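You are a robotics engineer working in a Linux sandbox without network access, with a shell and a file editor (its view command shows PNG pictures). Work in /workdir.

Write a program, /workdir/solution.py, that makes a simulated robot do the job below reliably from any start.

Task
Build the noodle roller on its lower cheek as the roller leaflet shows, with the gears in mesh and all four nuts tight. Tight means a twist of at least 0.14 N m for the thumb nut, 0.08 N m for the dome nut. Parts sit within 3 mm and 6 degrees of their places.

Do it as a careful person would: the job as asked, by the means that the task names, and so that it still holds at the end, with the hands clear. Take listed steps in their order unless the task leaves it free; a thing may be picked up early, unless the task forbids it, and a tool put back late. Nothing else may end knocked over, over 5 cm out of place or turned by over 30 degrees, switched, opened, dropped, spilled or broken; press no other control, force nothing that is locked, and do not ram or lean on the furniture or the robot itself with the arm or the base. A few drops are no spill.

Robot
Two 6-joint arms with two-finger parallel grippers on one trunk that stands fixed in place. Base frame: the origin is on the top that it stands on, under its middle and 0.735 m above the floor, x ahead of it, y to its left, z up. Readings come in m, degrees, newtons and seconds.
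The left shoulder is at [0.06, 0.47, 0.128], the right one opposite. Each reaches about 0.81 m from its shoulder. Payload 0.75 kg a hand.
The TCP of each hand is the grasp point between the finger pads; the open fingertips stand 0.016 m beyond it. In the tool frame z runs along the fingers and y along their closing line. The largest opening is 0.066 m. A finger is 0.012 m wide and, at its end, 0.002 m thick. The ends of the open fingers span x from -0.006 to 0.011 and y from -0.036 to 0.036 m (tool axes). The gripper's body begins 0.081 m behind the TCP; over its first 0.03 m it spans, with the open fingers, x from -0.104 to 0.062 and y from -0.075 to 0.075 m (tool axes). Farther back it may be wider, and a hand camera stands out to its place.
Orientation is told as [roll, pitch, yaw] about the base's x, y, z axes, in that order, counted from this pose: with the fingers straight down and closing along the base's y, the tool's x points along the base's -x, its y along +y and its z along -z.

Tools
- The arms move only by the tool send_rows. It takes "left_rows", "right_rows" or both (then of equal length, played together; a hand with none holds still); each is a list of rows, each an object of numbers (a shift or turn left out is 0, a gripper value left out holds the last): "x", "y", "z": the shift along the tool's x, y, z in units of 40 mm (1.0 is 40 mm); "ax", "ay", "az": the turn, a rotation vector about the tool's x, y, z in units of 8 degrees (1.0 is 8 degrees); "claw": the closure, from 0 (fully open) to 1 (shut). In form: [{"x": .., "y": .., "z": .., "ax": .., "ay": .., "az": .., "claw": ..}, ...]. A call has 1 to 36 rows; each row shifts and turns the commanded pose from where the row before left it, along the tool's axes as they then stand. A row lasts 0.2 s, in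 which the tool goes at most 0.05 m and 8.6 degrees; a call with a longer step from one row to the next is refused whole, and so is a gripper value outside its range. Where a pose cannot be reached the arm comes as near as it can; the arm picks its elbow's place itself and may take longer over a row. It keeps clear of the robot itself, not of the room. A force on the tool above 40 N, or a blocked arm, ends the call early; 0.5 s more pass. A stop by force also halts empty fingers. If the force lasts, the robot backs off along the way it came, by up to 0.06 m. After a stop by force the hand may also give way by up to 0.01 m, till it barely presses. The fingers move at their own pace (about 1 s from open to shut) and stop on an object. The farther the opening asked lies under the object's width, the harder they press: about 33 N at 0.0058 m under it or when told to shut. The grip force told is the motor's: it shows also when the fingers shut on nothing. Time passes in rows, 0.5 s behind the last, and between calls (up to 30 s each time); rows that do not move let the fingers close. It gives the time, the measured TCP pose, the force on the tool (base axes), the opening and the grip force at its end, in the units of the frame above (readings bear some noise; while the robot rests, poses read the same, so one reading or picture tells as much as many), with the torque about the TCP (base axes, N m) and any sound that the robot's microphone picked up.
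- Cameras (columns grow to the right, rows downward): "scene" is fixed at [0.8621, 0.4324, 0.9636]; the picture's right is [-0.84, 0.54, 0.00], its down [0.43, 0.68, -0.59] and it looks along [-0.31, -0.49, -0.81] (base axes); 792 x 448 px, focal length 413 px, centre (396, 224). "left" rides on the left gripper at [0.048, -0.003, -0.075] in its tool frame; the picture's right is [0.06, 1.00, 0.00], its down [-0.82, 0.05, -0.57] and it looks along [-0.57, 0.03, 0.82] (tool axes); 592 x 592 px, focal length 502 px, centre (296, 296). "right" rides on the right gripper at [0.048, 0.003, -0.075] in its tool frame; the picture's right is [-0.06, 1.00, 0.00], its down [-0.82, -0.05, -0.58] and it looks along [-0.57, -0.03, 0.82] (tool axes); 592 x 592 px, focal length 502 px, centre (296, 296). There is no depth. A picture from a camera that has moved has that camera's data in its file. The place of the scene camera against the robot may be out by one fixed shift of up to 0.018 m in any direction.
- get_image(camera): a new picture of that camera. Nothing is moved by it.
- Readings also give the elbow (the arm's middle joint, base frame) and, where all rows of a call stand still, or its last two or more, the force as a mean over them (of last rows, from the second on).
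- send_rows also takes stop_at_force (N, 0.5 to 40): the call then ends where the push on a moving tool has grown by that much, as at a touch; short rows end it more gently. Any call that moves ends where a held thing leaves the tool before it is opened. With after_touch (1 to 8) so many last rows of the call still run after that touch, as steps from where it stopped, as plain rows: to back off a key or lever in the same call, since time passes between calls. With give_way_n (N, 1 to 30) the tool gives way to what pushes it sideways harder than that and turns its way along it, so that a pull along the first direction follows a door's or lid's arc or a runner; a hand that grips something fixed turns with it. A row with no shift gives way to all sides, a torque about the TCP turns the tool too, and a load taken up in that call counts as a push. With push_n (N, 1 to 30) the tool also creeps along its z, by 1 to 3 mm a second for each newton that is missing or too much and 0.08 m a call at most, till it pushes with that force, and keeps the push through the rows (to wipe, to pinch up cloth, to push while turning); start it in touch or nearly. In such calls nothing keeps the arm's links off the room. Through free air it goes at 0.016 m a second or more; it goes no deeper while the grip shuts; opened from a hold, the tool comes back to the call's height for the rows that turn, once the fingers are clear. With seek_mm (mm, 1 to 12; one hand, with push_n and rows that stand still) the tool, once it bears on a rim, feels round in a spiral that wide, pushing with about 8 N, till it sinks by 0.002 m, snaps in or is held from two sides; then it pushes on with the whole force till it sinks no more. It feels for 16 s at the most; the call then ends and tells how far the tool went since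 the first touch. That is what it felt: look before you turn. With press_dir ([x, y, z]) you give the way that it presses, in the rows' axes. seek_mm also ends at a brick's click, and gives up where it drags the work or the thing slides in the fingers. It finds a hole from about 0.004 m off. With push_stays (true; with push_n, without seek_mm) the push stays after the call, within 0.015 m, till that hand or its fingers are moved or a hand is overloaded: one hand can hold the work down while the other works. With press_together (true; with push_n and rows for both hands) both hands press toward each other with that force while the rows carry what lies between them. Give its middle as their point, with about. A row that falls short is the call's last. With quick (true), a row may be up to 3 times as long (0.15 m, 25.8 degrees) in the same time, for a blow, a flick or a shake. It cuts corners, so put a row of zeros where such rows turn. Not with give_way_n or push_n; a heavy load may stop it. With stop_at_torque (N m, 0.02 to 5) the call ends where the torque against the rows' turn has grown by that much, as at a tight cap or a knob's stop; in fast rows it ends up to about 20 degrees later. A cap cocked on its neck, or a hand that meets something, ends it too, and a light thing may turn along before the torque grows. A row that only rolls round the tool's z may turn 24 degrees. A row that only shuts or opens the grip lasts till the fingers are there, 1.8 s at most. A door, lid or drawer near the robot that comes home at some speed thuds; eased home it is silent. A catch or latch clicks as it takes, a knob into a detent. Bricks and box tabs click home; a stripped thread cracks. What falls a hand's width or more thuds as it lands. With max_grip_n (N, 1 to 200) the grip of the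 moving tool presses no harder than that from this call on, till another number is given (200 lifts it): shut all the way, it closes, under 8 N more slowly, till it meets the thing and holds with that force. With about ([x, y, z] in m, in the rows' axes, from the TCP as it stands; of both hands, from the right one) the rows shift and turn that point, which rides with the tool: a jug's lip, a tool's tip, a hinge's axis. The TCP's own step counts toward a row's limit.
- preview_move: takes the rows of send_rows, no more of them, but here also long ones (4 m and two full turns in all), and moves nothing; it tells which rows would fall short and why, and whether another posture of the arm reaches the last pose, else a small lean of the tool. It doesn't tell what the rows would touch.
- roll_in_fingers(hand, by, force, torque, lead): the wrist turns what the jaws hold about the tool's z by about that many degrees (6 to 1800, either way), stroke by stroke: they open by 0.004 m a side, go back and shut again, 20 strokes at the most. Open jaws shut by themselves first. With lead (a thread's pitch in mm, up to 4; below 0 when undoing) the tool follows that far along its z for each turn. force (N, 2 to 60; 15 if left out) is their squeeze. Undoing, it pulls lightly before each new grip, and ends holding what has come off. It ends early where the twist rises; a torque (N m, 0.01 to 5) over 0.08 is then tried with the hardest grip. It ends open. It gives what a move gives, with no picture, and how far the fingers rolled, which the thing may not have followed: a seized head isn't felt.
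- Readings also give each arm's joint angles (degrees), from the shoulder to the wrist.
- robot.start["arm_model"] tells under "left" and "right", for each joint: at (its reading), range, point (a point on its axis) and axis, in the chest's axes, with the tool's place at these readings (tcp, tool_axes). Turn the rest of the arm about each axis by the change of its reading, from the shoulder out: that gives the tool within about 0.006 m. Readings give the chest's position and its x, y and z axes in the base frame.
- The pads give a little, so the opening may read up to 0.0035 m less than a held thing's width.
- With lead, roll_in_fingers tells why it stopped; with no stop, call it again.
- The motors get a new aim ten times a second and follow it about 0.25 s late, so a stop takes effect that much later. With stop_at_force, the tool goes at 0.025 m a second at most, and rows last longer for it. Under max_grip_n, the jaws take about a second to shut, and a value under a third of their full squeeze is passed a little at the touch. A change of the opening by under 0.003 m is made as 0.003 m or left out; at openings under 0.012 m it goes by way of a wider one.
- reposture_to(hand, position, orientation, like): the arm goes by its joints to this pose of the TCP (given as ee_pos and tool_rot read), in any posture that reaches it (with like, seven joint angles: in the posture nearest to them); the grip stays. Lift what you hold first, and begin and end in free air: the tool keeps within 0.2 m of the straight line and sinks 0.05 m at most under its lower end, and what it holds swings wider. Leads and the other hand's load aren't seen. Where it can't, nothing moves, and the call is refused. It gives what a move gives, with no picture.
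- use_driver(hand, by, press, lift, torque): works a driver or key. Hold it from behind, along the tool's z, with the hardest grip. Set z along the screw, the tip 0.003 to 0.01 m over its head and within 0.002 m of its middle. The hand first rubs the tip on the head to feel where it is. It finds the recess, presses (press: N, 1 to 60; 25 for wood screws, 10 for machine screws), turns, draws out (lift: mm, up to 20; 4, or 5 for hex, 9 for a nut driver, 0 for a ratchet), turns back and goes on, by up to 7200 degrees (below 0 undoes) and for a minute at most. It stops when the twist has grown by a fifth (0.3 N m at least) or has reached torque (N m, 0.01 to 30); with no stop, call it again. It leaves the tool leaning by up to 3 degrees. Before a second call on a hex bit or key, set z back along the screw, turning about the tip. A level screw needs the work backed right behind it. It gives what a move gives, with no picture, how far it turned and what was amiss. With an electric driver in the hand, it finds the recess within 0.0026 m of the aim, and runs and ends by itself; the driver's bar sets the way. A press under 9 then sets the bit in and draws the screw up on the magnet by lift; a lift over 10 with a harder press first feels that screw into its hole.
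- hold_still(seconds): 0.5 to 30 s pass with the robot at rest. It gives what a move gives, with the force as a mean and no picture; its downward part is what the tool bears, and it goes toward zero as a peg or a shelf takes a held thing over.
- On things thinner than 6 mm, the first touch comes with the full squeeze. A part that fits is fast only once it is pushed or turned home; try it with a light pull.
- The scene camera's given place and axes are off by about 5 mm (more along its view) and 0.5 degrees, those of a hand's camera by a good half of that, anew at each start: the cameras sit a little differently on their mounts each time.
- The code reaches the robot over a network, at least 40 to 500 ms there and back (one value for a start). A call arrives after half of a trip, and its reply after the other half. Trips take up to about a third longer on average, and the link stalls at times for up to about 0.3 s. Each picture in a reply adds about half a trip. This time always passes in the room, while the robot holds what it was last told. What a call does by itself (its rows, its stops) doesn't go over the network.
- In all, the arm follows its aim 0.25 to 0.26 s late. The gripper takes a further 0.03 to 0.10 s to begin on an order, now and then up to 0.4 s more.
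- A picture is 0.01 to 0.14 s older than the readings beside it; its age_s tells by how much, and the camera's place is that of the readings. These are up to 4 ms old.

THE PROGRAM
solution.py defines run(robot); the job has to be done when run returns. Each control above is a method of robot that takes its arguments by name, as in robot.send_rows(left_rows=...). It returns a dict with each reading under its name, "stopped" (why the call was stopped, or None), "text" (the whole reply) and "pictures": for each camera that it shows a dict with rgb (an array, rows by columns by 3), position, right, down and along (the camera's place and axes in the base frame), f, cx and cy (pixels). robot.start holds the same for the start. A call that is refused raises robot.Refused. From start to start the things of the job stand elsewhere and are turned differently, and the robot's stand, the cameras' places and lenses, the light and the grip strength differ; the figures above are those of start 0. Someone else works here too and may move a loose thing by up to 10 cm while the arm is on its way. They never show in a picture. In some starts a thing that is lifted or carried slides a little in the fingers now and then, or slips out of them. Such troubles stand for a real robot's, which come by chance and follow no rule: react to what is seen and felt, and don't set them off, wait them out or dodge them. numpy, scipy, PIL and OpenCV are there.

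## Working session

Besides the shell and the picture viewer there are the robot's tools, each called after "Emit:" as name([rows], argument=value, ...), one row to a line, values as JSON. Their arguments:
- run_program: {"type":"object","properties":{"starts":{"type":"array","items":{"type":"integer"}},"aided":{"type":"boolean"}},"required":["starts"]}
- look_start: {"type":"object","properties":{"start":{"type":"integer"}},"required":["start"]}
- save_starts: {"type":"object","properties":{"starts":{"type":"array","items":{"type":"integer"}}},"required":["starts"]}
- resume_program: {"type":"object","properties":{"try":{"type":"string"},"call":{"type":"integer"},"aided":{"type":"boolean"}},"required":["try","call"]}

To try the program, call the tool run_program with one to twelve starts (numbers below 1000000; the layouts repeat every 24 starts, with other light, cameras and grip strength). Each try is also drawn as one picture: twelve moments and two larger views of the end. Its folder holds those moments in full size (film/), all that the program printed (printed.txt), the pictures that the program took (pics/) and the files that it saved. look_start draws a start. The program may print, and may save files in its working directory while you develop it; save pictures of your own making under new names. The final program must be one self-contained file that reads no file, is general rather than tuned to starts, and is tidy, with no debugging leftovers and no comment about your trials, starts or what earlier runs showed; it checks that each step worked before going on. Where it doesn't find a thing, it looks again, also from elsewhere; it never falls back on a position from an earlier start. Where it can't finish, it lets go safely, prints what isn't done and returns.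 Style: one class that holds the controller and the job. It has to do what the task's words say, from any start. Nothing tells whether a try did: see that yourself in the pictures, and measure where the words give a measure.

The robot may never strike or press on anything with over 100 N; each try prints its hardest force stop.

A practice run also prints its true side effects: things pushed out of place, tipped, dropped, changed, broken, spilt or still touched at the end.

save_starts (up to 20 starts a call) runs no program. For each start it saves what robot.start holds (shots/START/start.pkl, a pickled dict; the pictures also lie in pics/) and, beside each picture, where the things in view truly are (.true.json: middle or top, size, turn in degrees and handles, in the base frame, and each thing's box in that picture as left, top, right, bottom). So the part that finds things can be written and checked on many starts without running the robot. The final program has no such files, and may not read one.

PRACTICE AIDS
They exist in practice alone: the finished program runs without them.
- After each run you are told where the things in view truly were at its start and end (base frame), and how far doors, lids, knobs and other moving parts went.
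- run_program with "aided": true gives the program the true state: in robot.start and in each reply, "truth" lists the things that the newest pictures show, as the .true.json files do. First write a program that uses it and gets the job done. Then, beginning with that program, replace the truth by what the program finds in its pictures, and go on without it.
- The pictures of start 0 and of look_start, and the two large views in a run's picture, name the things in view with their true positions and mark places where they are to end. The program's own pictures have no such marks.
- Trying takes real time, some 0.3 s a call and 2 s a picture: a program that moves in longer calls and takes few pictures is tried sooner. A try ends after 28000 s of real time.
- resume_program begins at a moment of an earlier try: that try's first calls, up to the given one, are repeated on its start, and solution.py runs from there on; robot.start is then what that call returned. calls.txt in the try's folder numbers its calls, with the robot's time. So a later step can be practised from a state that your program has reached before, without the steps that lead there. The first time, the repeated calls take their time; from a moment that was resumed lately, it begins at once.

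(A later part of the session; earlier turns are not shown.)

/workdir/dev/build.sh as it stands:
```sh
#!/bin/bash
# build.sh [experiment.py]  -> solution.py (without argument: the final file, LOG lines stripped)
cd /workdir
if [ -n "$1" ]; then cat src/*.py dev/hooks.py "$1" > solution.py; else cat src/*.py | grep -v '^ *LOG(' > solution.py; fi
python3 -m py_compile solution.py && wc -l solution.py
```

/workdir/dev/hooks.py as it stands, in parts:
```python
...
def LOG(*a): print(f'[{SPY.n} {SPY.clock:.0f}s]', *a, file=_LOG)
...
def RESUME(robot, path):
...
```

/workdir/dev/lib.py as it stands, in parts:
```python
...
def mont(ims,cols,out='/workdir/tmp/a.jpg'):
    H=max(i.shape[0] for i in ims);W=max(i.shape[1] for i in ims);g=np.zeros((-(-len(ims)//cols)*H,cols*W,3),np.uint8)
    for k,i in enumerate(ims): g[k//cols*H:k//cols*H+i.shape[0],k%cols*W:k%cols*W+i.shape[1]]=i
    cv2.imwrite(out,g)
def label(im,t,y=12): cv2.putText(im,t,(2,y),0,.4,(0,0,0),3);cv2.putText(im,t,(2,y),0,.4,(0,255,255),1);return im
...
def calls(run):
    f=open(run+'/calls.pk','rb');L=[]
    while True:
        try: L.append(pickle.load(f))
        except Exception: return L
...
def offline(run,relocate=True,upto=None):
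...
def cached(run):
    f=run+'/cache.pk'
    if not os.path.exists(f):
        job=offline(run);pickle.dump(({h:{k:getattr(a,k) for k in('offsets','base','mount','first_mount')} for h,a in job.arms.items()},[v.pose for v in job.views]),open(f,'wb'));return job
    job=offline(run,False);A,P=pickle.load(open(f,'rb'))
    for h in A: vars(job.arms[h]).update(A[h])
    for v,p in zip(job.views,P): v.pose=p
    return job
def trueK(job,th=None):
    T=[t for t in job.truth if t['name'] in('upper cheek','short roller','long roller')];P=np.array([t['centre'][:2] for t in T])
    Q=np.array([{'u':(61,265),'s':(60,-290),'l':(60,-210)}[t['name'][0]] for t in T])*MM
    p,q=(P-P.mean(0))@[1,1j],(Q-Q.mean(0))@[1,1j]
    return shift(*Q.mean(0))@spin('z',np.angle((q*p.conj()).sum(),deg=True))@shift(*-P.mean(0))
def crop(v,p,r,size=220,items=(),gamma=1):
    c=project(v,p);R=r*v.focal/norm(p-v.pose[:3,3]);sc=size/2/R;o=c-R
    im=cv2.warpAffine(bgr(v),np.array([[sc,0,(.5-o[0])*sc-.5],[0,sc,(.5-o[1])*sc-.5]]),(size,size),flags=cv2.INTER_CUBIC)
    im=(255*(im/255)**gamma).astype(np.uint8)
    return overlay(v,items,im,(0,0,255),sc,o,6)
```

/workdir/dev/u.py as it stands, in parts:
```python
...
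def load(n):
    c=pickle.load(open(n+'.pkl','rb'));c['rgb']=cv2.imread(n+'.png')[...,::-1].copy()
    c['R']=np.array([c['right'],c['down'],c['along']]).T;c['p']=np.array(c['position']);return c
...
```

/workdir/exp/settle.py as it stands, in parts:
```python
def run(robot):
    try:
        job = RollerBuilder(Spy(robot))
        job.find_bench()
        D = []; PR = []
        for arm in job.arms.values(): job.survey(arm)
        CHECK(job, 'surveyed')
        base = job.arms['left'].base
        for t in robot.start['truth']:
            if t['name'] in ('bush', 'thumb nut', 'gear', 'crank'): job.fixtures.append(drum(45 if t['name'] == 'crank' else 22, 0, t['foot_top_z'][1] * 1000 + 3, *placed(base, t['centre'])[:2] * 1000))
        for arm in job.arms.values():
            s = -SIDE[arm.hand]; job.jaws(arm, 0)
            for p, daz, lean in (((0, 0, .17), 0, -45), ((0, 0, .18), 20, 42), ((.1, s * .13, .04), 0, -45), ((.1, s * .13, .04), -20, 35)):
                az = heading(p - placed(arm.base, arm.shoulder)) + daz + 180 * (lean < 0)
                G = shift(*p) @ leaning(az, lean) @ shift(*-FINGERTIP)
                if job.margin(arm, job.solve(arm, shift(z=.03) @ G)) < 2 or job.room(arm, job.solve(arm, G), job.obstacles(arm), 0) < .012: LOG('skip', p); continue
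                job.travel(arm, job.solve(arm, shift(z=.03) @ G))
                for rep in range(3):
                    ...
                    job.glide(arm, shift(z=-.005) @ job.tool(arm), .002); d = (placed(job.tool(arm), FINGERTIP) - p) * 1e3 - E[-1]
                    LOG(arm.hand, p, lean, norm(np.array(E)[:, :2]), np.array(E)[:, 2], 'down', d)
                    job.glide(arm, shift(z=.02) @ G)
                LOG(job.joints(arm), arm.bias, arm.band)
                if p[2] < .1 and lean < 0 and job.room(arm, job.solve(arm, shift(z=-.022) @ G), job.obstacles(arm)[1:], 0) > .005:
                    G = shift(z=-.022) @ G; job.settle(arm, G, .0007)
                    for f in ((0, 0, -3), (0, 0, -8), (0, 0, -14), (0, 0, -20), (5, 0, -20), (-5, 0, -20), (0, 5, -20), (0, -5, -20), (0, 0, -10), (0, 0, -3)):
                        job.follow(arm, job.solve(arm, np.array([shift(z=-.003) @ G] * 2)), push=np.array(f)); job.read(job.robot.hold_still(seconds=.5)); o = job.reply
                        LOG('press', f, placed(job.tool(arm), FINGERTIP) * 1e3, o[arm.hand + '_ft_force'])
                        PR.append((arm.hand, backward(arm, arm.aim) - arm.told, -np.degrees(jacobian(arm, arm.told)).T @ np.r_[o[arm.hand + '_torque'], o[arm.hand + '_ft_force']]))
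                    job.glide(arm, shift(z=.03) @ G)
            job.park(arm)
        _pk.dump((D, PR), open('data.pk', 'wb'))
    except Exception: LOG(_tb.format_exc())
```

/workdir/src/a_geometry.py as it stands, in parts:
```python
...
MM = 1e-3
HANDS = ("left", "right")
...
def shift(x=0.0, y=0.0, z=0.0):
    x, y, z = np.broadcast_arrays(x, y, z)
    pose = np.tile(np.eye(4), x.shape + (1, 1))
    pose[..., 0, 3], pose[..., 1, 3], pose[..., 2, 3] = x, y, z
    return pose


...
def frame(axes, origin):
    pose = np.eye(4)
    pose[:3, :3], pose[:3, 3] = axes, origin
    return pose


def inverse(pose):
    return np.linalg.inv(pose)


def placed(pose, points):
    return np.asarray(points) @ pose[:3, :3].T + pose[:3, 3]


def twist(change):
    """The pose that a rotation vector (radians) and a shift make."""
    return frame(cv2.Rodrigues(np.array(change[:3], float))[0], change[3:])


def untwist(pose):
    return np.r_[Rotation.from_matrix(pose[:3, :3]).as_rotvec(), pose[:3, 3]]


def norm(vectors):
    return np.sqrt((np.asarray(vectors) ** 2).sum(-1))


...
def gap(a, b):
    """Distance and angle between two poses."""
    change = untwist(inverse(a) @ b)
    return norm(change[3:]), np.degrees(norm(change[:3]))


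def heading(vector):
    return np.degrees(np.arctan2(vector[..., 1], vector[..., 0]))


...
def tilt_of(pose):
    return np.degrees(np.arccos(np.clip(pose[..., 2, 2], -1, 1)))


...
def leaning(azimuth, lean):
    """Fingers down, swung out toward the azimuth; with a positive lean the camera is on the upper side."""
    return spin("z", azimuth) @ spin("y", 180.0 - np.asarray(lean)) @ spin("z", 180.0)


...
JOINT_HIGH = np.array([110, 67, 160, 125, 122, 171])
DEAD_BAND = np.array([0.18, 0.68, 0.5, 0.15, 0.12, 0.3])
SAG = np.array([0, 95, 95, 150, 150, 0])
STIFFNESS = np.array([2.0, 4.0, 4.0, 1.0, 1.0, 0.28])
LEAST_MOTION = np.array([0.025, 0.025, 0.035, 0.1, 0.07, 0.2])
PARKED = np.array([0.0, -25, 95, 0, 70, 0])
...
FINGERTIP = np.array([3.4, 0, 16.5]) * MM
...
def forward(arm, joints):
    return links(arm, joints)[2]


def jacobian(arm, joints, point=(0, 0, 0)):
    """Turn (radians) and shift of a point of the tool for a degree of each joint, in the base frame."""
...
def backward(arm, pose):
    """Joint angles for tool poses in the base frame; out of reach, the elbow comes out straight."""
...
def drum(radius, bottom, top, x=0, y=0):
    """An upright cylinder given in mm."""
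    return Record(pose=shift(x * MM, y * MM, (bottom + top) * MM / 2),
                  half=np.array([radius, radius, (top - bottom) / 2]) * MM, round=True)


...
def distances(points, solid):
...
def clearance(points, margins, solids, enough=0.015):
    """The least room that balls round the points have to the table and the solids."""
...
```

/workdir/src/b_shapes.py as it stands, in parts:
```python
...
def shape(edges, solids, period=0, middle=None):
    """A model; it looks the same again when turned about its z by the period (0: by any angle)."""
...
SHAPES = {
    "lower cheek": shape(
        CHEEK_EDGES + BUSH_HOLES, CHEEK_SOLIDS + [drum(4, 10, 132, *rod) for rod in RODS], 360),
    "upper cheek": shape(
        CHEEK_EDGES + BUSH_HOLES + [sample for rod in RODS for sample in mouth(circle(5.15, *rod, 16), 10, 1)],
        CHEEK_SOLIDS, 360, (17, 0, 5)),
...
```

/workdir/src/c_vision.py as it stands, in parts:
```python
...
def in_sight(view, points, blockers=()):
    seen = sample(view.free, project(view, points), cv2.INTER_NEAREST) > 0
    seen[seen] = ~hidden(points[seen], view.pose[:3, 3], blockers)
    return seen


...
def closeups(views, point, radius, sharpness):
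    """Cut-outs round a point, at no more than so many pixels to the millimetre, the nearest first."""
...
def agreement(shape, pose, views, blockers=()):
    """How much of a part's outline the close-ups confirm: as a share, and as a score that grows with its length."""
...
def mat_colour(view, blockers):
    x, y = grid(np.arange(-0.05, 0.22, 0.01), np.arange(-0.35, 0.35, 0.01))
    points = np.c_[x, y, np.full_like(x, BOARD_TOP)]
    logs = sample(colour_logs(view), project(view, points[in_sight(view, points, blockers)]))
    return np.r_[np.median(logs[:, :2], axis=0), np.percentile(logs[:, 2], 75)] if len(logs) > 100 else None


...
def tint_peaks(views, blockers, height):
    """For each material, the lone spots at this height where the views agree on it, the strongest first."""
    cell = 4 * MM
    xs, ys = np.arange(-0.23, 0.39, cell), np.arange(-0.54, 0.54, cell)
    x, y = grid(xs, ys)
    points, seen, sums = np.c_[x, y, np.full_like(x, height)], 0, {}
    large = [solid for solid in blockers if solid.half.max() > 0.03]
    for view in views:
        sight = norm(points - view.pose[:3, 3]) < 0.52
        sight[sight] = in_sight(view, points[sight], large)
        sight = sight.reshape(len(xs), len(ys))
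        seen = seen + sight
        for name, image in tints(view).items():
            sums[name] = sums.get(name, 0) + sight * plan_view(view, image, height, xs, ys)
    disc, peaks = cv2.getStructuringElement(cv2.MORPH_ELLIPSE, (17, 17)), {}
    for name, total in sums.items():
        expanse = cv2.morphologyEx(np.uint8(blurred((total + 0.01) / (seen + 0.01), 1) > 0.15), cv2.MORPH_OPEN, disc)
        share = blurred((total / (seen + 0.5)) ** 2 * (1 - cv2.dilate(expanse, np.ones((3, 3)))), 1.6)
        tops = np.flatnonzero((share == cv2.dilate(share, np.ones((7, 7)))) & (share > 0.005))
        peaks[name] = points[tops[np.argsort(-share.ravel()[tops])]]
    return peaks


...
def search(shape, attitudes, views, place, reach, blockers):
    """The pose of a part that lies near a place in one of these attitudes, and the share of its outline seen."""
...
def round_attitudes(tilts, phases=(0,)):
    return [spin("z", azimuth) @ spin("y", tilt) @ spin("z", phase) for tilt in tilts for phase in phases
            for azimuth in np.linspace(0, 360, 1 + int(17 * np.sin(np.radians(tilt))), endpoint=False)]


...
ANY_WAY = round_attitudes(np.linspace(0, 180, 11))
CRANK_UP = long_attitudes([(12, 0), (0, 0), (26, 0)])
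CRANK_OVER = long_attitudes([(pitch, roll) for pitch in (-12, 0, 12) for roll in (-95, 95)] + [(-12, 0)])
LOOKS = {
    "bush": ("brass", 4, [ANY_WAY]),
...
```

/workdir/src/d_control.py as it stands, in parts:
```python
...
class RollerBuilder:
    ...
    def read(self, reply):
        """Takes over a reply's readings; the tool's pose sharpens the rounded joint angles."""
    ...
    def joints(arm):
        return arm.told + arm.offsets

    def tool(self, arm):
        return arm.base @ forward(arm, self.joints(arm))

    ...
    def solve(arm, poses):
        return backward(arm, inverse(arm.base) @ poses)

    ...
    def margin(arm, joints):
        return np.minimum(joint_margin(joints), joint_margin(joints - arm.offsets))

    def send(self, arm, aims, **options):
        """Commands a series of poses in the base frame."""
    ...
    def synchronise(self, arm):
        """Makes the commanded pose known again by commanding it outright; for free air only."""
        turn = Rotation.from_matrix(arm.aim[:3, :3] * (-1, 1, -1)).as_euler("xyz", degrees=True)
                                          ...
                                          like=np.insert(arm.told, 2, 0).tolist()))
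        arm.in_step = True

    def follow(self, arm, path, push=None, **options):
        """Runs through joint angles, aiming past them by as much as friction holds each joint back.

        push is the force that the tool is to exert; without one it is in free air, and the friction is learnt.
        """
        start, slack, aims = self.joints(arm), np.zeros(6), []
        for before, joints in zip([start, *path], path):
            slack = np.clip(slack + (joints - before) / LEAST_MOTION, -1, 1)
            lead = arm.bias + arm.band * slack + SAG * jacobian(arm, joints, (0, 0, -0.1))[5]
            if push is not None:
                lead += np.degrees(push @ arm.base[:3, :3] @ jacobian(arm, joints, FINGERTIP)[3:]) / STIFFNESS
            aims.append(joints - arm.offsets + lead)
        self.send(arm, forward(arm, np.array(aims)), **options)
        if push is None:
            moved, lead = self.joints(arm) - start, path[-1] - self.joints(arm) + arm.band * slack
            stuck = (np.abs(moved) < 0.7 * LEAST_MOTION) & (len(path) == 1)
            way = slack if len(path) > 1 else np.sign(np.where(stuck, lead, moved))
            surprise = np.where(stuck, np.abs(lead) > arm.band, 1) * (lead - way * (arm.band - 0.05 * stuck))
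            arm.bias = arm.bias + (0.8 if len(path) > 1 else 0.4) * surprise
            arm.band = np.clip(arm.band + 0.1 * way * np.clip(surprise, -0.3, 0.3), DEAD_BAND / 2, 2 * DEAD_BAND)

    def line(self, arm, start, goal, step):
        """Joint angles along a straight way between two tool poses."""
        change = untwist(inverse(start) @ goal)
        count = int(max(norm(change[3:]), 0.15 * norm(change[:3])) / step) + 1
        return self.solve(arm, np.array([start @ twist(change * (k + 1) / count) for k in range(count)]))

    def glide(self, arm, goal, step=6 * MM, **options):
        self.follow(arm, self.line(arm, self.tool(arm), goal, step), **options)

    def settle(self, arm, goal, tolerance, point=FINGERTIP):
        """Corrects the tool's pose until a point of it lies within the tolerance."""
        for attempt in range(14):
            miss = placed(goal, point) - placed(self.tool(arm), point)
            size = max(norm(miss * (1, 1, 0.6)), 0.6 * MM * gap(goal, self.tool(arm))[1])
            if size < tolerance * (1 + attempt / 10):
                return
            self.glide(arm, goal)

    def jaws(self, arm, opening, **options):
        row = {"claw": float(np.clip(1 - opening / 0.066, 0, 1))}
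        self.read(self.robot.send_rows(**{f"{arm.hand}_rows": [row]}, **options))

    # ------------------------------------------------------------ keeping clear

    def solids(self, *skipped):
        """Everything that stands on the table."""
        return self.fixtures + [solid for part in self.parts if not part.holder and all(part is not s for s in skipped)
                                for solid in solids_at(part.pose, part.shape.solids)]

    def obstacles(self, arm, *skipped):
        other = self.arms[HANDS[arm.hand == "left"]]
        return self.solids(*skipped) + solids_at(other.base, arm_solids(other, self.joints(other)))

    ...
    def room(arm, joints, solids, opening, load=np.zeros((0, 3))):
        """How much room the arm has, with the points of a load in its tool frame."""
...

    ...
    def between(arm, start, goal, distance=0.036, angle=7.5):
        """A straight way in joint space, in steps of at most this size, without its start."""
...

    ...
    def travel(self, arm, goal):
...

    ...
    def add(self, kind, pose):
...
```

```bash
cd /workdir && cat > exp/noise.py <<'E'
def run(robot):
    try:
        job = RESUME(robot, '011_start13/state_91'); PR = []
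        T = _pk.load(open('/workdir/runs/011_start13/calls.pk', 'rb'))[2]['truth']
        for t in T:
            if t['name'] in ('bush', 'thumb nut', 'gear', 'crank'): job.fixtures.append(drum(45 if t['name'] == 'crank' else 22, 0, t['foot_top_z'][1] * 1000 + 3, *placed(job.base, t['centre'])[:2] * 1000))
        arm = job.arms['right']; job.jaws(arm, 0); R = job.robot
        def pose(p, lean=-45): return shift(*p) @ leaning(heading(p - placed(arm.base, arm.shoulder)) + 180, lean) @ shift(*-FINGERTIP)
        job.travel(arm, job.solve(arm, pose((0, 0, .22)))); q = arm.told; A, B = forward(arm, q), forward(arm, q + (1.5, -2.5, 2.5, 2.5, -2.5, 2))
        def rep(P): arm.aim = P; job.synchronise(arm)
        def zero(): job.read(R.send_rows(right_rows=[{}]))
        for name, go in (('rows', lambda: job.send(arm, [A])), ('repost', lambda: rep(A)), ('rows+zero', lambda: job.send(arm, [A, A, A]))):
            Z = []; t0 = SPY.clock
            for k in range(9):
                job.send(arm, [B]); go(); Z.append(np.r_[arm.told - q, untwist(inverse(A) @ forward(arm, arm.told)) * np.repeat([57.3, 1e3], 3)])
            LOG(name, SPY.clock - t0, np.mean(Z, 0)[:6], np.std(Z, 0))
        for e in (0, 1e-6, 1e-5, 1e-4, 3e-4):
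            Z = []
            for k in range(6): job.send(arm, [A @ shift(e * (k % 2))]); Z.append(arm.told)
            LOG('tiny', e, np.std(Z, 0))
        for p in ((.1, -.15), (.2, -.3), (.2, -.2), (.15, -.35), (.13, -.3)):
            G = pose((*p, .018), -40)
            if job.margin(arm, job.solve(arm, shift(z=.03) @ G)) < 2 or job.room(arm, job.solve(arm, G), job.obstacles(arm)[1:], 0) < .008: LOG('skip', p); continue
            job.travel(arm, job.solve(arm, shift(z=.03) @ G)); job.glide(arm, G)
            for f in ((0, 0, -3), (0, 0, -8), (0, 0, -14), (0, 0, -20), (5, 0, -20), (-5, 0, -20), (0, 5, -20), (0, -5, -20), (0, 0, -10), (0, 0, -3)):
                job.follow(arm, job.solve(arm, np.array([shift(z=-.003) @ G] * 2)), push=np.array(f)); job.read(job.robot.hold_still(seconds=.5)); o = job.reply
                LOG('press', f, placed(job.tool(arm), FINGERTIP) * 1e3, o[arm.hand + '_ft_force'])
                PR.append((backward(arm, arm.aim) - arm.told, -np.degrees(jacobian(arm, arm.told)).T @ np.r_[o[arm.hand + '_torque'], o[arm.hand + '_ft_force']]))
            job.glide(arm, shift(z=.03) @ G)
            if len(PR) > 15: break
        Z = np.array(PR); LOG([np.polyfit(Z[:, 0, j], Z[:, 1, j], 1)[0].round(2) for j in range(6)], np.array([np.corrcoef(Z[:, 0, j], Z[:, 1, j])[0, 1] for j in range(6)]))
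    except Exception: LOG(_tb.format_exc())
    _pk.dump(PR, open('data.pk', 'wb'))
E
dev/build.sh exp/noise.py
```

```text
1193 solution.py
```

Emit:
resume_program(try="011_start13", call=91)

```text
start 13: the program ran to its end; ended at 232 s after 109 calls; force stops 0; side effects: none; picture: runs/012_start13/film.png
truly, at the start (base frame, m): bush middle [0.569, -0.207, 0.02], turned -103.0 degrees; bush middle [0.577, -0.024, 0.02], turned -68.0 degrees; bush middle [0.497, -0.2, 0.02], turned -102.0 degrees; upper cheek middle [0.465, 0.219, 0.031], turned 87.0 degrees; bush middle [0.393, -0.255, 0.02], turned -48.0 degrees; spacer sleeve middle [0.348, -0.231, 0.062], turned 87.0 degrees; short roller middle [0.438, -0.336, 0.081], turned 87.0 degrees; spacer sleeve middle [0.343, -0.351, 0.062], turned 87.0 degrees; gear middle [0.364, 0.081, 0.017], turned 107.0 degrees; long roller middle [0.442, -0.256, 0.094], turned 87.0 degrees; gear middle [0.514, -0.129, 0.017], turned 172.0 degrees; spacer sleeve middle [0.345, -0.291, 0.062], turned 87.0 degrees; crank middle [0.624, 0.126, 0.031], turned -153.0 degrees; thumb nut middle [0.563, -0.075, 0.02], turned -113.0 degrees; thumb nut middle [0.382, 0.193, 0.02], turned -176.0 degrees; thumb nut middle [0.364, 0.351, 0.014], turned -178.0 degrees
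truly, at the end (base frame, m): bush middle [0.568, -0.208, 0.02], turned -103.0 degrees; bush middle [0.577, -0.024, 0.02], turned -68.0 degrees; upper cheek middle [0.465, 0.219, 0.031], turned 87.0 degrees; bush middle [0.393, -0.255, 0.02], turned -48.0 degrees; spacer sleeve middle [0.348, -0.231, 0.062], turned 87.0 degrees; short roller middle [0.438, -0.336, 0.081], turned 87.0 degrees; spacer sleeve middle [0.342, -0.351, 0.062], turned 87.0 degrees; gear middle [0.364, 0.081, 0.017], turned 107.0 degrees; long roller middle [0.442, -0.256, 0.094], turned 87.0 degrees; gear middle [0.514, -0.129, 0.017], turned 172.0 degrees; spacer sleeve middle [0.345, -0.291, 0.062], turned 87.0 degrees; crank middle [0.624, 0.126, 0.031], turned -153.0 degrees; thumb nut middle [0.563, -0.075, 0.02], turned -113.0 degrees; thumb nut middle [0.382, 0.193, 0.02], turned -176.0 degrees; thumb nut middle [0.364, 0.351, 0.014], turned -178.0 degrees; dome nut middle [0.535, 0.325, 0.021], turned 25.0 degrees
```

```bash
cd /workdir; cut -c1-220 runs/012*/log.txt
```

```text
[91 0s] resumed [[ 0.01  0.02  0.01  0.   -0.02  0.  ]
 [-0.01 -0.01 -0.01 -0.    0.01 -0.  ]]
[111 138s] rows 16.700000000000003 [ 0.28  0.27  1.24  0.08 -0.09  0.45] [0.06 0.06 0.14 0.1  0.14 0.16 0.03 0.07 0.07 0.51 0.4  0.3 ]
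[129 155s] repost 16.5 [ 0.2   0.27  1.31  0.39 -0.15  0.09] [0.05 0.07 0.16 0.19 0.22 0.22 0.09 0.13 0.08 0.28 0.15 0.24]
[147 175s] rows+zero 20.099999999999994 [0.15 0.32 1.14 0.18 0.09 0.05] [0.05 0.11 0.21 0.14 0.25 0.14 0.08 0.13 0.12 0.37 0.42 0.41]
[153 180s] tiny 0 [0. 0. 0. 0. 0. 0.]
[159 186s] tiny 1e-06 [0. 0. 0. 0. 0. 0.]
[165 191s] tiny 1e-05 [0. 0. 0. 0. 0. 0.]
[171 196s] tiny 0.0001 [0.   0.02 0.   0.05 0.01 0.  ]
[177 202s] tiny 0.0003 [0. 0. 0. 0. 0. 0.]
[177 202s] skip (0.1, -0.15)
[177 202s] skip (0.2, -0.3)
[181 209s] press (0, 0, -3) [ 200.74 -202.08   14.91] [-0.8, -1.0, 7.2]
[183 212s] press (0, 0, -8) [ 200.77 -202.14   14.81] [0.8, -0.1, 7.3]
[185 214s] press (0, 0, -14) [ 200.76 -202.24   14.77] [-2.7, -1.4, 15.0]
[187 216s] press (0, 0, -20) [ 200.69 -202.17   14.8 ] [9.1, 2.9, 18.4]
[189 219s] press (5, 0, -20) [ 200.69 -202.13   14.74] [4.0, 1.9, 18.0]
[191 221s] press (-5, 0, -20) [ 200.1  -202.51   14.81] [9.1, 1.7, 17.4]
[193 223s] press (0, 5, -20) [ 200.03 -202.47   14.81] [2.8, -3.2, 20.4]
[195 226s] press (0, -5, -20) [ 200.02 -202.24   14.74] [4.3, 5.1, 21.9]
[197 228s] press (0, 0, -10) [ 200.   -202.2    14.75] [4.6, 0.4, 12.0]
[199 230s] press (0, 0, -3) [ 200.23 -201.92   14.84] [-0.5, -2.0, 5.1]
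[200 232s] skip (0.15, -0.35)
[200 232s] skip (0.13, -0.3)
[200 232s] [np.float64(1.37), np.float64(4.16), np.float64(4.07), np.float64(0.09), np.float64(1.49), np.float64(-0.02)] [ 0.94  0.99  0.98  0.4   0.93 -0.22]
```

```bash
cd /workdir && cat > exp/noise.py <<'E'
def run(robot):
    try:
        job = RESUME(robot, '011_start13/state_91')
        arm = job.arms['right']; R = job.robot
        def pose(p, lean=-45): return shift(*p) @ leaning(heading(p - placed(arm.base, arm.shoulder)) + 180, lean) @ shift(*-FINGERTIP)
        job.travel(arm, job.solve(arm, pose((0, 0, .22)))); q = arm.told; d = np.array([.5, -1, .6, 1, -.6, 0]); d = d / gap(forward(arm, q), forward(arm, q + d))[0] * MM
        LOG(d * 10)
        for s, n in ((.2, 1), (.45, 1), (.9, 1), (1.8, 1), (3.6, 1), (7, 1), (.45, 4), (.45, 12), (.9, 6)):
            job.send(arm, [forward(arm, q - 30 * d)] * 2 + [forward(arm, q - k * d) for k in (15, 8, 4, 2, 0)]); Z = [arm.told]
            for k in range(8):
                job.send(arm, [forward(arm, q + (k * n + i + 1) * s * d) for i in range(n)]); Z.append(arm.told - (k + 1) * n * s * d)
            LOG(s, n, np.diff(Z, axis=0)[2:].mean(0) * 10, np.diff(Z, axis=0)[2:].std(0) * 10, np.diff(Z, axis=0)[0] * 10)
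    except Exception: LOG(_tb.format_exc())
E
dev/build.sh exp/noise.py
```

```text
1173 solution.py
```

Emit:
resume_program(try="011_start13", call=91)

```text
start 13: the program ran to its end; ended at 235 s after 82 calls; force stops 0; side effects: none; picture: runs/013_start13/film.png
truly, at the start (base frame, m): bush middle [0.569, -0.207, 0.02], turned -103.0 degrees; bush middle [0.577, -0.024, 0.02], turned -68.0 degrees; bush middle [0.497, -0.2, 0.02], turned -102.0 degrees; upper cheek middle [0.465, 0.219, 0.031], turned 87.0 degrees; bush middle [0.393, -0.255, 0.02], turned -48.0 degrees; spacer sleeve middle [0.348, -0.231, 0.062], turned 87.0 degrees; short roller middle [0.438, -0.336, 0.081], turned 87.0 degrees; spacer sleeve middle [0.343, -0.351, 0.062], turned 87.0 degrees; gear middle [0.364, 0.081, 0.017], turned 107.0 degrees; long roller middle [0.442, -0.256, 0.094], turned 87.0 degrees; gear middle [0.514, -0.129, 0.017], turned 172.0 degrees; spacer sleeve middle [0.345, -0.291, 0.062], turned 87.0 degrees; crank middle [0.624, 0.126, 0.031], turned -153.0 degrees; thumb nut middle [0.563, -0.075, 0.02], turned -113.0 degrees; thumb nut middle [0.382, 0.193, 0.02], turned -176.0 degrees; thumb nut middle [0.364, 0.351, 0.014], turned -178.0 degrees
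truly, at the end (base frame, m): bush middle [0.569, -0.207, 0.02], turned -103.0 degrees; bush middle [0.577, -0.024, 0.02], turned -68.0 degrees; bush middle [0.497, -0.2, 0.02], turned -102.0 degrees; upper cheek middle [0.465, 0.219, 0.031], turned 87.0 degrees; bush middle [0.393, -0.255, 0.02], turned -48.0 degrees; spacer sleeve middle [0.348, -0.231, 0.062], turned 87.0 degrees; short roller middle [0.438, -0.336, 0.081], turned 87.0 degrees; spacer sleeve middle [0.343, -0.351, 0.062], turned 87.0 degrees; gear middle [0.364, 0.081, 0.017], turned 107.0 degrees; long roller middle [0.442, -0.256, 0.094], turned 87.0 degrees; gear middle [0.514, -0.129, 0.017], turned 172.0 degrees; spacer sleeve middle [0.345, -0.291, 0.062], turned 87.0 degrees; crank middle [0.624, 0.126, 0.031], turned -153.0 degrees; thumb nut middle [0.563, -0.075, 0.02], turned -113.0 degrees; thumb nut middle [0.382, 0.193, 0.02], turned -176.0 degrees; thumb nut middle [0.364, 0.351, 0.014], turned -178.0 degrees
```

```bash
cd /workdir; cut -c1-220 runs/013*/log.txt
```

```text
[91 0s] resumed [[ 0.01  0.02  0.01  0.   -0.02  0.  ]
 [-0.01 -0.01 -0.01 -0.    0.01 -0.  ]]
[92 120s] [ 0.53 -1.06  0.64  1.06 -0.64  0.  ]
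[101 129s] 0.2 1 [-0.11  0.12 -0.11 -0.07 -0.52 -0.21] [0.04 0.26 0.18 0.32 1.89 0.45] [ 0.22  0.18  0.16  0.08 -0.49  0.  ]
[110 139s] 0.45 1 [-0.16 -0.33  0.97  0.89 -0.99 -0.47] [0.08 1.13 1.78 3.04 1.83 1.66] [ 0.47  0.52 -0.34 -0.54  0.26 -0.08]
[119 148s] 0.9 1 [ 0.21  0.09  0.12 -1.78  0.09  1.  ] [0.46 1.05 0.69 1.25 0.77 1.01] [ 0.3   0.91 -0.52 -0.94  0.59  1.14]
[128 158s] 1.8 1 [-0.08  0.23 -0.27 -0.32  0.55 -0.42] [0.63 0.91 0.85 2.87 0.97 1.44] [-0.45 -1.49  1.44 -0.6  -1.02  1.23]
[137 167s] 3.6 1 [-0.17 -0.11  0.13 -0.57 -0.26 -0.14] [1.04 1.03 1.57 3.43 2.77 1.19] [-0.19  1.68 -2.25  1.33  2.39 -0.24]
[146 176s] 7 1 [-0.35 -0.15 -0.2   0.74  0.48 -0.44] [1.11 0.94 2.32 1.42 3.45 0.51] [ 2.17 -0.27  0.4  -7.06 -0.    0.96]
[155 191s] 0.45 4 [-0.22 -0.26  0.39  0.61 -0.12 -0.67] [0.75 0.96 1.12 5.08 1.59 3.34] [ 1.38  1.71 -1.48 -5.79  1.17  4.34]
[164 218s] 0.45 12 [-0.78 -0.73  0.63  1.3   0.08 -1.96] [0.74 1.52 2.39 4.68 2.61 3.2 ] [-1.08  0.84 -0.28  7.04 -0.53 -5.05]
[173 235s] 0.9 6 [ 0.44 -0.65  0.85 -0.41 -0.23  0.68] [0.53 0.68 0.83 5.37 0.45 2.96] [ 1.45 -1.03 -0.3  -3.47  1.31  4.13]
```

```bash
cd /workdir && cat >> dev/lib.py <<'E'
def leads(r):
    "per call: (hand, told before, told after, cmd, previous row cmd)"
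    L=calls(r);job=offline(r,False,1);X=[]
    for name,k,o in L[1:]:
        if name=='get_image': continue
        b={h:a.told for h,a in job.arms.items()};job.read(o)
        for h,a in job.arms.items():
            if name=='reposture_to' and k['hand']==h: a.aim=frame(Rotation.from_euler('xyz',k['orientation'],degrees=True).as_matrix()*(-1,1,-1),k['position']);a.ok=1
            for w in k.get(h+'_rows',[]): p=a.aim;a.aim=a.aim@twist(np.r_[np.radians([8*w.get(n,0) for n in('ax','ay','az')]),[.04*w.get(n,0) for n in 'xyz']])
            if 'x' in k.get(h+'_rows',[{}])[0] and hasattr(a,'ok'): X.append(Record(h=h,q0=b[h],q=a.told,c=backward(a,a.aim),c0=backward(a,p),n=len(k[h+'_rows']),g=jacobian(a,a.told,(0,0,-.1))[5],a=a))
    return X
E
cat > tmp/t.py <<'E'
exec(open('dev/lib.py').read())
for r in ['runs/011_start11','runs/011_start13']+sorted(glob.glob('runs/010*'))[:5]:
  X=leads(r)
  for h in HANDS:
    o=''
    for j in range(6):
        Y=[x for x in X if x.h==h and abs(x.q[j]-x.q0[j])>.08 and (x.n==1 or abs(x.c[j]-x.c0[j])>.15) and ('010' in r or x.n<7)]
        s=np.array([np.sign(x.q[j]-x.q0[j] if x.n==1 else x.c[j]-x.c0[j]) for x in Y]);y=np.array([x.c[j]-x.q[j]-SAG[j]*x.g[j] for x in Y]);A=np.c_[s*0+1,s]
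        c=np.linalg.lstsq(A,y,rcond=None)[0];o+=' | %5.2f %4.2f ±%.2f'%(*c,(y-A@c).std())
    print(r[14:],h[0],o)
E
python3 tmp/t.py
```

```text
11 l  |  0.04 0.24 ±0.13 | -0.29 0.62 ±0.33 | -0.03 0.50 ±0.46 |  0.00 -0.02 ±0.22 | -0.05 0.01 ±0.25 |  0.07 0.11 ±0.23
11 r  | -0.13 0.21 ±0.16 | -0.18 0.61 ±0.22 | -0.07 0.47 ±0.24 | -0.02 -0.00 ±0.30 | -0.02 0.01 ±0.23 | -0.01 0.17 ±0.35
13 l  | -0.00 0.24 ±0.08 | -0.24 0.72 ±0.18 | -0.17 0.44 ±0.20 |  0.05 0.03 ±0.25 | -0.00 0.06 ±0.22 |  0.04 0.14 ±0.27
13 r  | -0.08 0.25 ±0.07 | -0.19 0.56 ±0.27 | -0.00 0.47 ±0.17 |  0.14 -0.02 ±0.29 | -0.11 0.12 ±0.20 | -0.10 0.15 ±0.35
1 l  | -0.10 0.08 ±0.20 | -0.29 0.63 ±0.49 |  0.14 0.63 ±0.76 |  0.16 0.11 ±0.31 | -0.11 0.18 ±0.47 | -0.08 0.27 ±0.33
1 r  | -0.02 0.15 ±0.19 | -0.08 0.56 ±0.35 | -0.16 0.58 ±0.59 | -0.06 0.24 ±0.16 | -0.02 0.07 ±0.39 |  0.08 0.48 ±0.24
10 l  |  0.01 0.20 ±0.17 | -0.17 0.72 ±0.32 | -0.26 0.81 ±0.52 |  0.11 0.12 ±0.19 |  0.06 0.15 ±0.28 |  0.04 0.36 ±0.22
10 r  | -0.11 0.32 ±0.11 | -0.03 0.38 ±0.25 | -0.12 0.66 ±0.36 |  0.07 0.21 ±0.18 |  0.10 0.20 ±0.30 | -0.05 0.38 ±0.18
11 l  |  0.04 0.26 ±0.19 | -0.16 0.49 ±0.47 |  0.17 0.58 ±0.77 |  0.06 0.09 ±0.17 | -0.17 -0.09 ±0.44 |  0.06 0.27 ±0.26
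11 r  | -0.09 0.21 ±0.20 |  0.02 0.53 ±0.27 | -0.16 0.66 ±0.31 |  0.13 0.22 ±0.27 | -0.03 0.18 ±0.17 | -0.18 0.36 ±0.33
15 l  | -0.06 0.25 ±0.17 | -0.12 0.56 ±0.34 | -0.01 0.48 ±0.39 | -0.07 0.20 ±0.23 |  0.07 0.21 ±0.29 |  0.08 0.27 ±0.22
15 r  | -0.15 0.18 ±0.22 | -0.08 0.47 ±0.24 | -0.14 0.58 ±0.33 |  0.10 0.33 ±0.18 |  0.06 0.13 ±0.23 | -0.01 0.55 ±0.24
19 l  | -0.01 0.15 ±0.21 | -0.06 0.65 ±0.30 | -0.21 0.58 ±0.41 | -0.03 0.09 ±0.21 |  0.03 0.14 ±0.29 |  0.10 0.38 ±0.35
19 r  | -0.12 0.20 ±0.24 | -0.12 0.46 ±0.24 | -0.01 0.52 ±0.34 |  0.02 0.20 ±0.23 |  0.01 0.11 ±0.22 |  0.01 0.30 ±0.27
```

```bash
cd /workdir && python3 - <<'E'
s=open('src/d_control.py').read()
a=s.index('        if push is None:\n            moved');b=s.index('    def jaws(')
s=s[:a]+'''        if push is None:
            miss, small = path[-1] - self.joints(arm), np.abs(path[-1] - start).max() < 2
            driven = np.abs(slack) > 0.8
            miss += 0.06 * slack * (np.abs(self.joints(arm) - start) < 0.03)
            arm.bias = arm.bias + np.where(STICKY, driven * (0.35 if small else 0.7), 0.12) * miss
            arm.band = arm.band + STICKY * driven * small * 0.15 * slack * np.clip(miss, -0.25, 0.25)
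            arm.band = np.clip(arm.band, DEAD_BAND / 2, 2 * DEAD_BAND)

    def line(self, arm, poses, point):
        """Joint angles for tool poses; a sticky joint is left alone where the others can place the point."""
        path, weights = [self.joints(arm)], 1 / np.r_[[np.radians(0.35)] * 3, 0.1 * MM, 0.1 * MM, 0.4 * MM]
        for exact in self.solve(arm, np.array(poses)):
            slopes, kept, best = jacobian(arm, exact, point) * weights[:, None], np.zeros(6, bool), exact
            for joint in (2, 0, 1):
                kept[joint] = True
                change = (path[-1] - exact) * kept
                change[~kept] = np.linalg.lstsq(slopes[:, ~kept], -slopes @ change, rcond=None)[0]
                kept[joint] = norm(slopes @ change) < 1.5
                best = exact + change if kept[joint] else best
            path.append(best)
        return path[1:]

    def glide(self, arm, goal, step=8 * MM, point=FINGERTIP, **options):
        """Goes straight to a pose, in steps of at most this length."""
        start = self.tool(arm)
        change = untwist(inverse(start) @ goal)
        count = int(max(norm(change[3:]), 0.15 * norm(change[:3])) / step) + 1
        poses = [start @ twist(change * (k + 1) / count) for k in range(count)]
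        self.follow(arm, self.line(arm, poses, point), **options)

    def settle(self, arm, goal, point=FINGERTIP):
        """Corrects the tool's pose until the sticky joints are right and a point of the tool is in its place."""
        for attempt in range(12):
            wanted = self.line(arm, [goal], point)[0] - self.joints(arm)
            miss = placed(goal, point) - placed(self.tool(arm), point)
            if norm(miss) < (0.9 + attempt / 10) * MM and (attempt > 4 or np.abs(wanted[STICKY]).max() < 0.06):
                return
            self.glide(arm, goal, point=point)

'''+s[b:]
open('src/d_control.py','w').write(s)
s=open('src/a_geometry.py').read()
s=s.replace("STIFFNESS = np.array([2.0, 4.0, 4.0, 1.0, 1.0, 0.28])","STIFFNESS = np.array([1.4, 4.2, 4.1, 0.7, 1.5, 0.28])\nSTICKY = np.arange(6) < 3").replace("[0.18, 0.68, 0.5, 0.15, 0.12, 0.3]","[0.25, 0.62, 0.48, 0.13, 0.12, 0.3]")
open('src/a_geometry.py','w').write(s)
E
cat > dev/fake.py <<'E'
exec(open('/workdir/dev/lib.py').read())
rng=np.random.default_rng(0)
def fake(job):
    job.n=0
    for a in job.arms.values(): a.tb=DEAD_BAND*rng.uniform(.75,1.3,6);a.b0=rng.normal(0,[.08,.25,.2,.07,.07,.07]);a.told=PARKED.copy();a.in_step=True
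    def send(arm,aims,**k):
        job.n+=1;N=twist(np.r_[rng.normal(0,np.radians(.15),3),rng.normal(0,.0004,3)])
        for A in aims:
            c=backward(arm,A@N);c=c-SAG*jacobian(arm,c,(0,0,-.1))[5]-arm.b0;arm.told=np.clip(arm.told,c-arm.tb,c+arm.tb)
    job.send=send
E
cat > tmp/t.py <<'E'
exec(open('dev/fake.py').read())
job=offline('runs/011_start13',False,1);R=[]
for t in range(30):
    fake(job);arm=job.arms['left'];arm.bias=np.zeros(6);arm.band=DEAD_BAND
    for p,daz,lean in(((0,0,.15),0,-45),((0,0,.15),20,42),((0,0,.03),20,-35),((0,0,.03),-20,35)):
        G=shift(*p)@leaning(heading(p-placed(arm.base,arm.shoulder))+daz+180*(lean<0),lean)@shift(*-FINGERTIP)
        job.follow(arm,job.between(arm,job.joints(arm),job.solve(arm,shift(z=.03)@G)));job.n=0;job.settle(arm,G);n=job.n;e=(placed(job.tool(arm),FINGERTIP)-p)*1e3
        job.glide(arm,shift(z=-.004)@G,.002);R.append(np.r_[n,e,(placed(job.tool(arm),FINGERTIP)-p)*1e3+(0,0,4),gap(job.tool(arm),G)[1]])
print(np.sqrt((np.array(R).reshape(-1,4,8)**2).mean(0)),np.abs(R).max(0))
E
python3 tmp/t.py
```

```text
[[4.05 0.47 0.49 0.52 0.65 0.63 1.4  0.46]
 [3.43 0.42 0.45 0.54 0.65 0.69 1.27 0.56]
 [3.32 0.4  0.51 0.36 0.55 0.85 1.35 0.47]
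 [3.45 0.43 0.46 0.43 0.62 0.59 1.41 0.42]] [8.   0.99 0.96 1.46 1.38 2.05 3.52 0.92]
```

```bash
cd /workdir && python3 - <<'E'
s=open('src/c_vision.py').read()
s=s.replace("""        peaks[name] = points[tops[np.argsort(-share.ravel()[tops])]]""","""        peaks[name] = [(share.flat[top], points[top]) for top in sorted(tops, key=share.item, reverse=True)]""")
s=s.replace("the lone spots at this height where the views agree on it, the strongest first.","the lone spots at this height where the views agree on it, by falling strength.")
a=s.index('LOOKS = {')
s=s[:a]+'''ATTITUDES = {
    "bush": [ANY_WAY], "dome nut": [ANY_WAY], "thumb nut": [ANY_WAY], "crank": [CRANK_UP, CRANK_OVER],
    "gear": [round_attitudes([0], (0, 7.5, 15, 22.5)), round_attitudes([20, 38, 55, 72, 90], (0, 10, 20))],
}
MATERIALS = {"white": ["gear"], "black": ["thumb nut"], "brass": ["bush", "dome nut"], "steel": ["crank"]}
LOOSE_PARTS = ["bush"] * 4 + ["thumb nut"] * 3 + ["gear"] * 2 + ["crank", "dome nut"]
'''
open('src/c_vision.py','w').write(s)
E
cat > src/e_finding.py <<'E'

    # ------------------------------------------------------------ finding parts

    def detect(self, views, missing):
        """Adds the missing kinds of parts that the views show, and takes them off that list."""
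        mat = None
        for view in self.views + views:
            if not hasattr(view, "mat"):
                colour = mat_colour(view, self.solids())
                view.mat = mat if colour is None else colour
            mat = view.mat
        peaks = tint_peaks(views, self.solids(), 0.018)
        for material, kinds in MATERIALS.items():
            solids, finds = self.solids(), []
            spots = [(strength, place) for strength, place in peaks[material]
                     if clearance(place[None], 0, solids[1:]) > 4 * MM and distances(place, self.fixtures[-1]) > 0.02]
            for strength, place in spots[:3 + sum(kind in kinds for kind in missing)]:
                for kind in set(kinds) & set(missing):
                    pose, share = self.seek(kind, views, place, solids)
                    finds.append((share + 0.3 * strength ** 0.5, share, kind, pose))
            LOG(material, [(round(f[0], 2), round(f[1], 2), f[2][0]) for f in finds])
            for _, share, kind, pose in sorted(finds, key=lambda find: -find[0]):
                if share > 0.42 and kind in missing and clearance(placed(pose, SHAPES[kind].points), 0, self.solids()) > -4 * MM:
                    self.add(kind, pose)
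                    missing.remove(kind)

    @staticmethod
    def seek(kind, views, place, solids):
        best = None, 0.0
        for attitudes in ATTITUDES[kind]:
            if best[1] < 0.7:
                found = search(SHAPES[kind], attitudes, views, place, 0.6 * SHAPES[kind].radius + 3 * MM, solids)
                best = max(best, found, key=lambda fit: fit[1])
        return best
E
cat > tmp/det.py <<'E'
exec(open('dev/lib.py').read())
cv2.setNumThreads(1);ims=[]
def LOG(*a): pass
for r in (sorted(glob.glob('runs/009*')+glob.glob('runs/010*'))+['runs/011_start13'])[int(sys.argv[1])::2]:
    job=cached(r);K=trueK(job);job.views=V=job.views[:28];t0=time.time();M=list(LOOSE_PARTS);job.detect(V,M);o=f'{r[14:]} {time.time()-t0:.0f}s {M}'
    for p in job.parts[7:]:
        c=placed(p.pose,p.shape.middle);d,tt=min([(norm(placed(K,t['centre'])-c)*1e3,t['tilt']) for t in job.truth if t['name']==p.kind]+[(99,0)]);ti=tilt_of(p.pose);ti=min(ti,180-ti) if p.kind=='gear' else ti
        W=[v for v in V if in_sight(v,c[None])[0]];q=agreement(p.shape,p.pose,closeups(W,c,p.shape.radius,1.6)[:5],job.solids(p))[0]
        bad=(d>2.5 and p.kind!='dome nut') or abs(ti-tt)>9 or q<.6;o+=f' {p.kind[0]}{q*100:.0f}'+(f'[{d:.0f},{ti:.0f}/{tt}]' if bad else '')
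        if bad: ims+=[label(crop(v,c,p.shape.radius*1.5,130,[(p.kind,p.pose)]),r[14:]) for v in sorted(W,key=lambda v:norm(v.pose[:3,3]-c))[:2]]
    print(o);pickle.dump([(p.kind,p.pose) for p in job.parts[7:]],open(r+'/found.pk','wb'))
pickle.dump(ims,open(f'tmp/d{sys.argv[1]}.pk','wb'))
E
cat > tmp/det.sh <<'E'
export OMP_NUM_THREADS=1 OPENBLAS_NUM_THREADS=1
python3 tmp/det.py 0 > tmp/o0 2>&1 & python3 tmp/det.py 1 > tmp/o1 2>&1; wait; cat tmp/o0 tmp/o1
python3 -c "
exec(open('dev/lib.py').read())
mont(sum([pickle.load(open(f'tmp/d{i}.pk','rb')) for i in(0,1)],[]),12)"
E
bash tmp/det.sh
```

```text
Traceback (most recent call last):
  File "/workdir/tmp/det.py", line 1, in <module>
    exec(open('dev/lib.py').read())
    ~~~~^^^^^^^^^^^^^^^^^^^^^^^^^^^
  File "<string>", line 2, in <module>
  File "/workdir/src/e_finding.py", line 4
    def detect(self, views, missing):
IndentationError: unexpected indent
Traceback (most recent call last):
  File "/workdir/tmp/det.py", line 1, in <module>
    exec(open('dev/lib.py').read())
    ~~~~^^^^^^^^^^^^^^^^^^^^^^^^^^^
  File "<string>", line 2, in <module>
  File "/workdir/src/e_finding.py", line 4
    def detect(self, views, missing):
IndentationError: unexpected indentTraceback (most recent call last):
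  File "<string>", line 2, in <module>
    exec(open('dev/lib.py').read())
    ~~~~^^^^^^^^^^^^^^^^^^^^^^^^^^^
  File "<string>", line 2, in <module>
    exec(open('dev/lib.py').read())
    
  File "/workdir/src/e_finding.py", line 4
    def detect(self, views, missing):
IndentationError: unexpected indent
```

```bash
cd /workdir && python3 - <<'E'
s=open('dev/lib.py').read().split('\n')
s[1]="_t=''.join(open(_f).read() for _f in sorted(glob.glob('/workdir/src/*.py')));open('/workdir/tmp/all.py','w').write(_t);exec(compile(_t,'/workdir/tmp/all.py','exec'))"
open('dev/lib.py','w').write('\n'.join(s))
E
bash tmp/det.sh
```

```text
0 32s [] g87 g76 t74 t71 t69 b83 b80 d79 b82 b50[99,112/0] c71
1 27s [] g85 g82 t78 t77 t74 b79 d77 b73 b79 b79 c76
11 27s [] g84 g46[21,89/41] t76 t75 t70 d84 b85 b82 b82 b83 c72
19 25s ['crank'] g82 g83 t79 t78 t75 d87 b82 b79 b70 b55[99,174/0]
21 26s [] g88 g87 t73 t72 t56[2,17/29] b79 b76 b79 b78 d46[99,144/0] c76
23 27s [] g70 g39[99,62/0] t77 t74 t51[2,5/46] b80 b80 d72[99,117/0] b77 b56[99,139/0] c74
4 24s [] g88 g78 t79 t74 t74 b82 d79 b77 b79 b79 c85
13 23s [] g89 g87 t77 t72 t50[4,162/90] b82 b80 b80 b73 d52[99,141/0] c74
5 27s [] g89 g85 t78 t78 t74 b79 d81 b75 b78 b45[99,175/0] c79
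10 22s [] g87 g82 t76 t74 t74 d82 b83 b83 b84 b81 c80
15 24s [] g87 g87 t80 t80 t74 b82 b80 b76 d50[99,158/0] b56[2,152/180] c75
2 26s [] g83 g81 t73 t71 t68 b81 b79 b72 b47[6,174/90] d47[99,111/0] c70
22 25s [] g84 g51[99,71/0] t77 t73 t0[99,78/0] d78 b82 b80 b78 b74 c82
3 27s [] g89 g85 t80 t74 t70 b81 b81 d85 b77 b70 c74
7 26s [] g89 g85 t76 t75 t70 b83 d76 b79 b77 b57[99,112/0] c77
```

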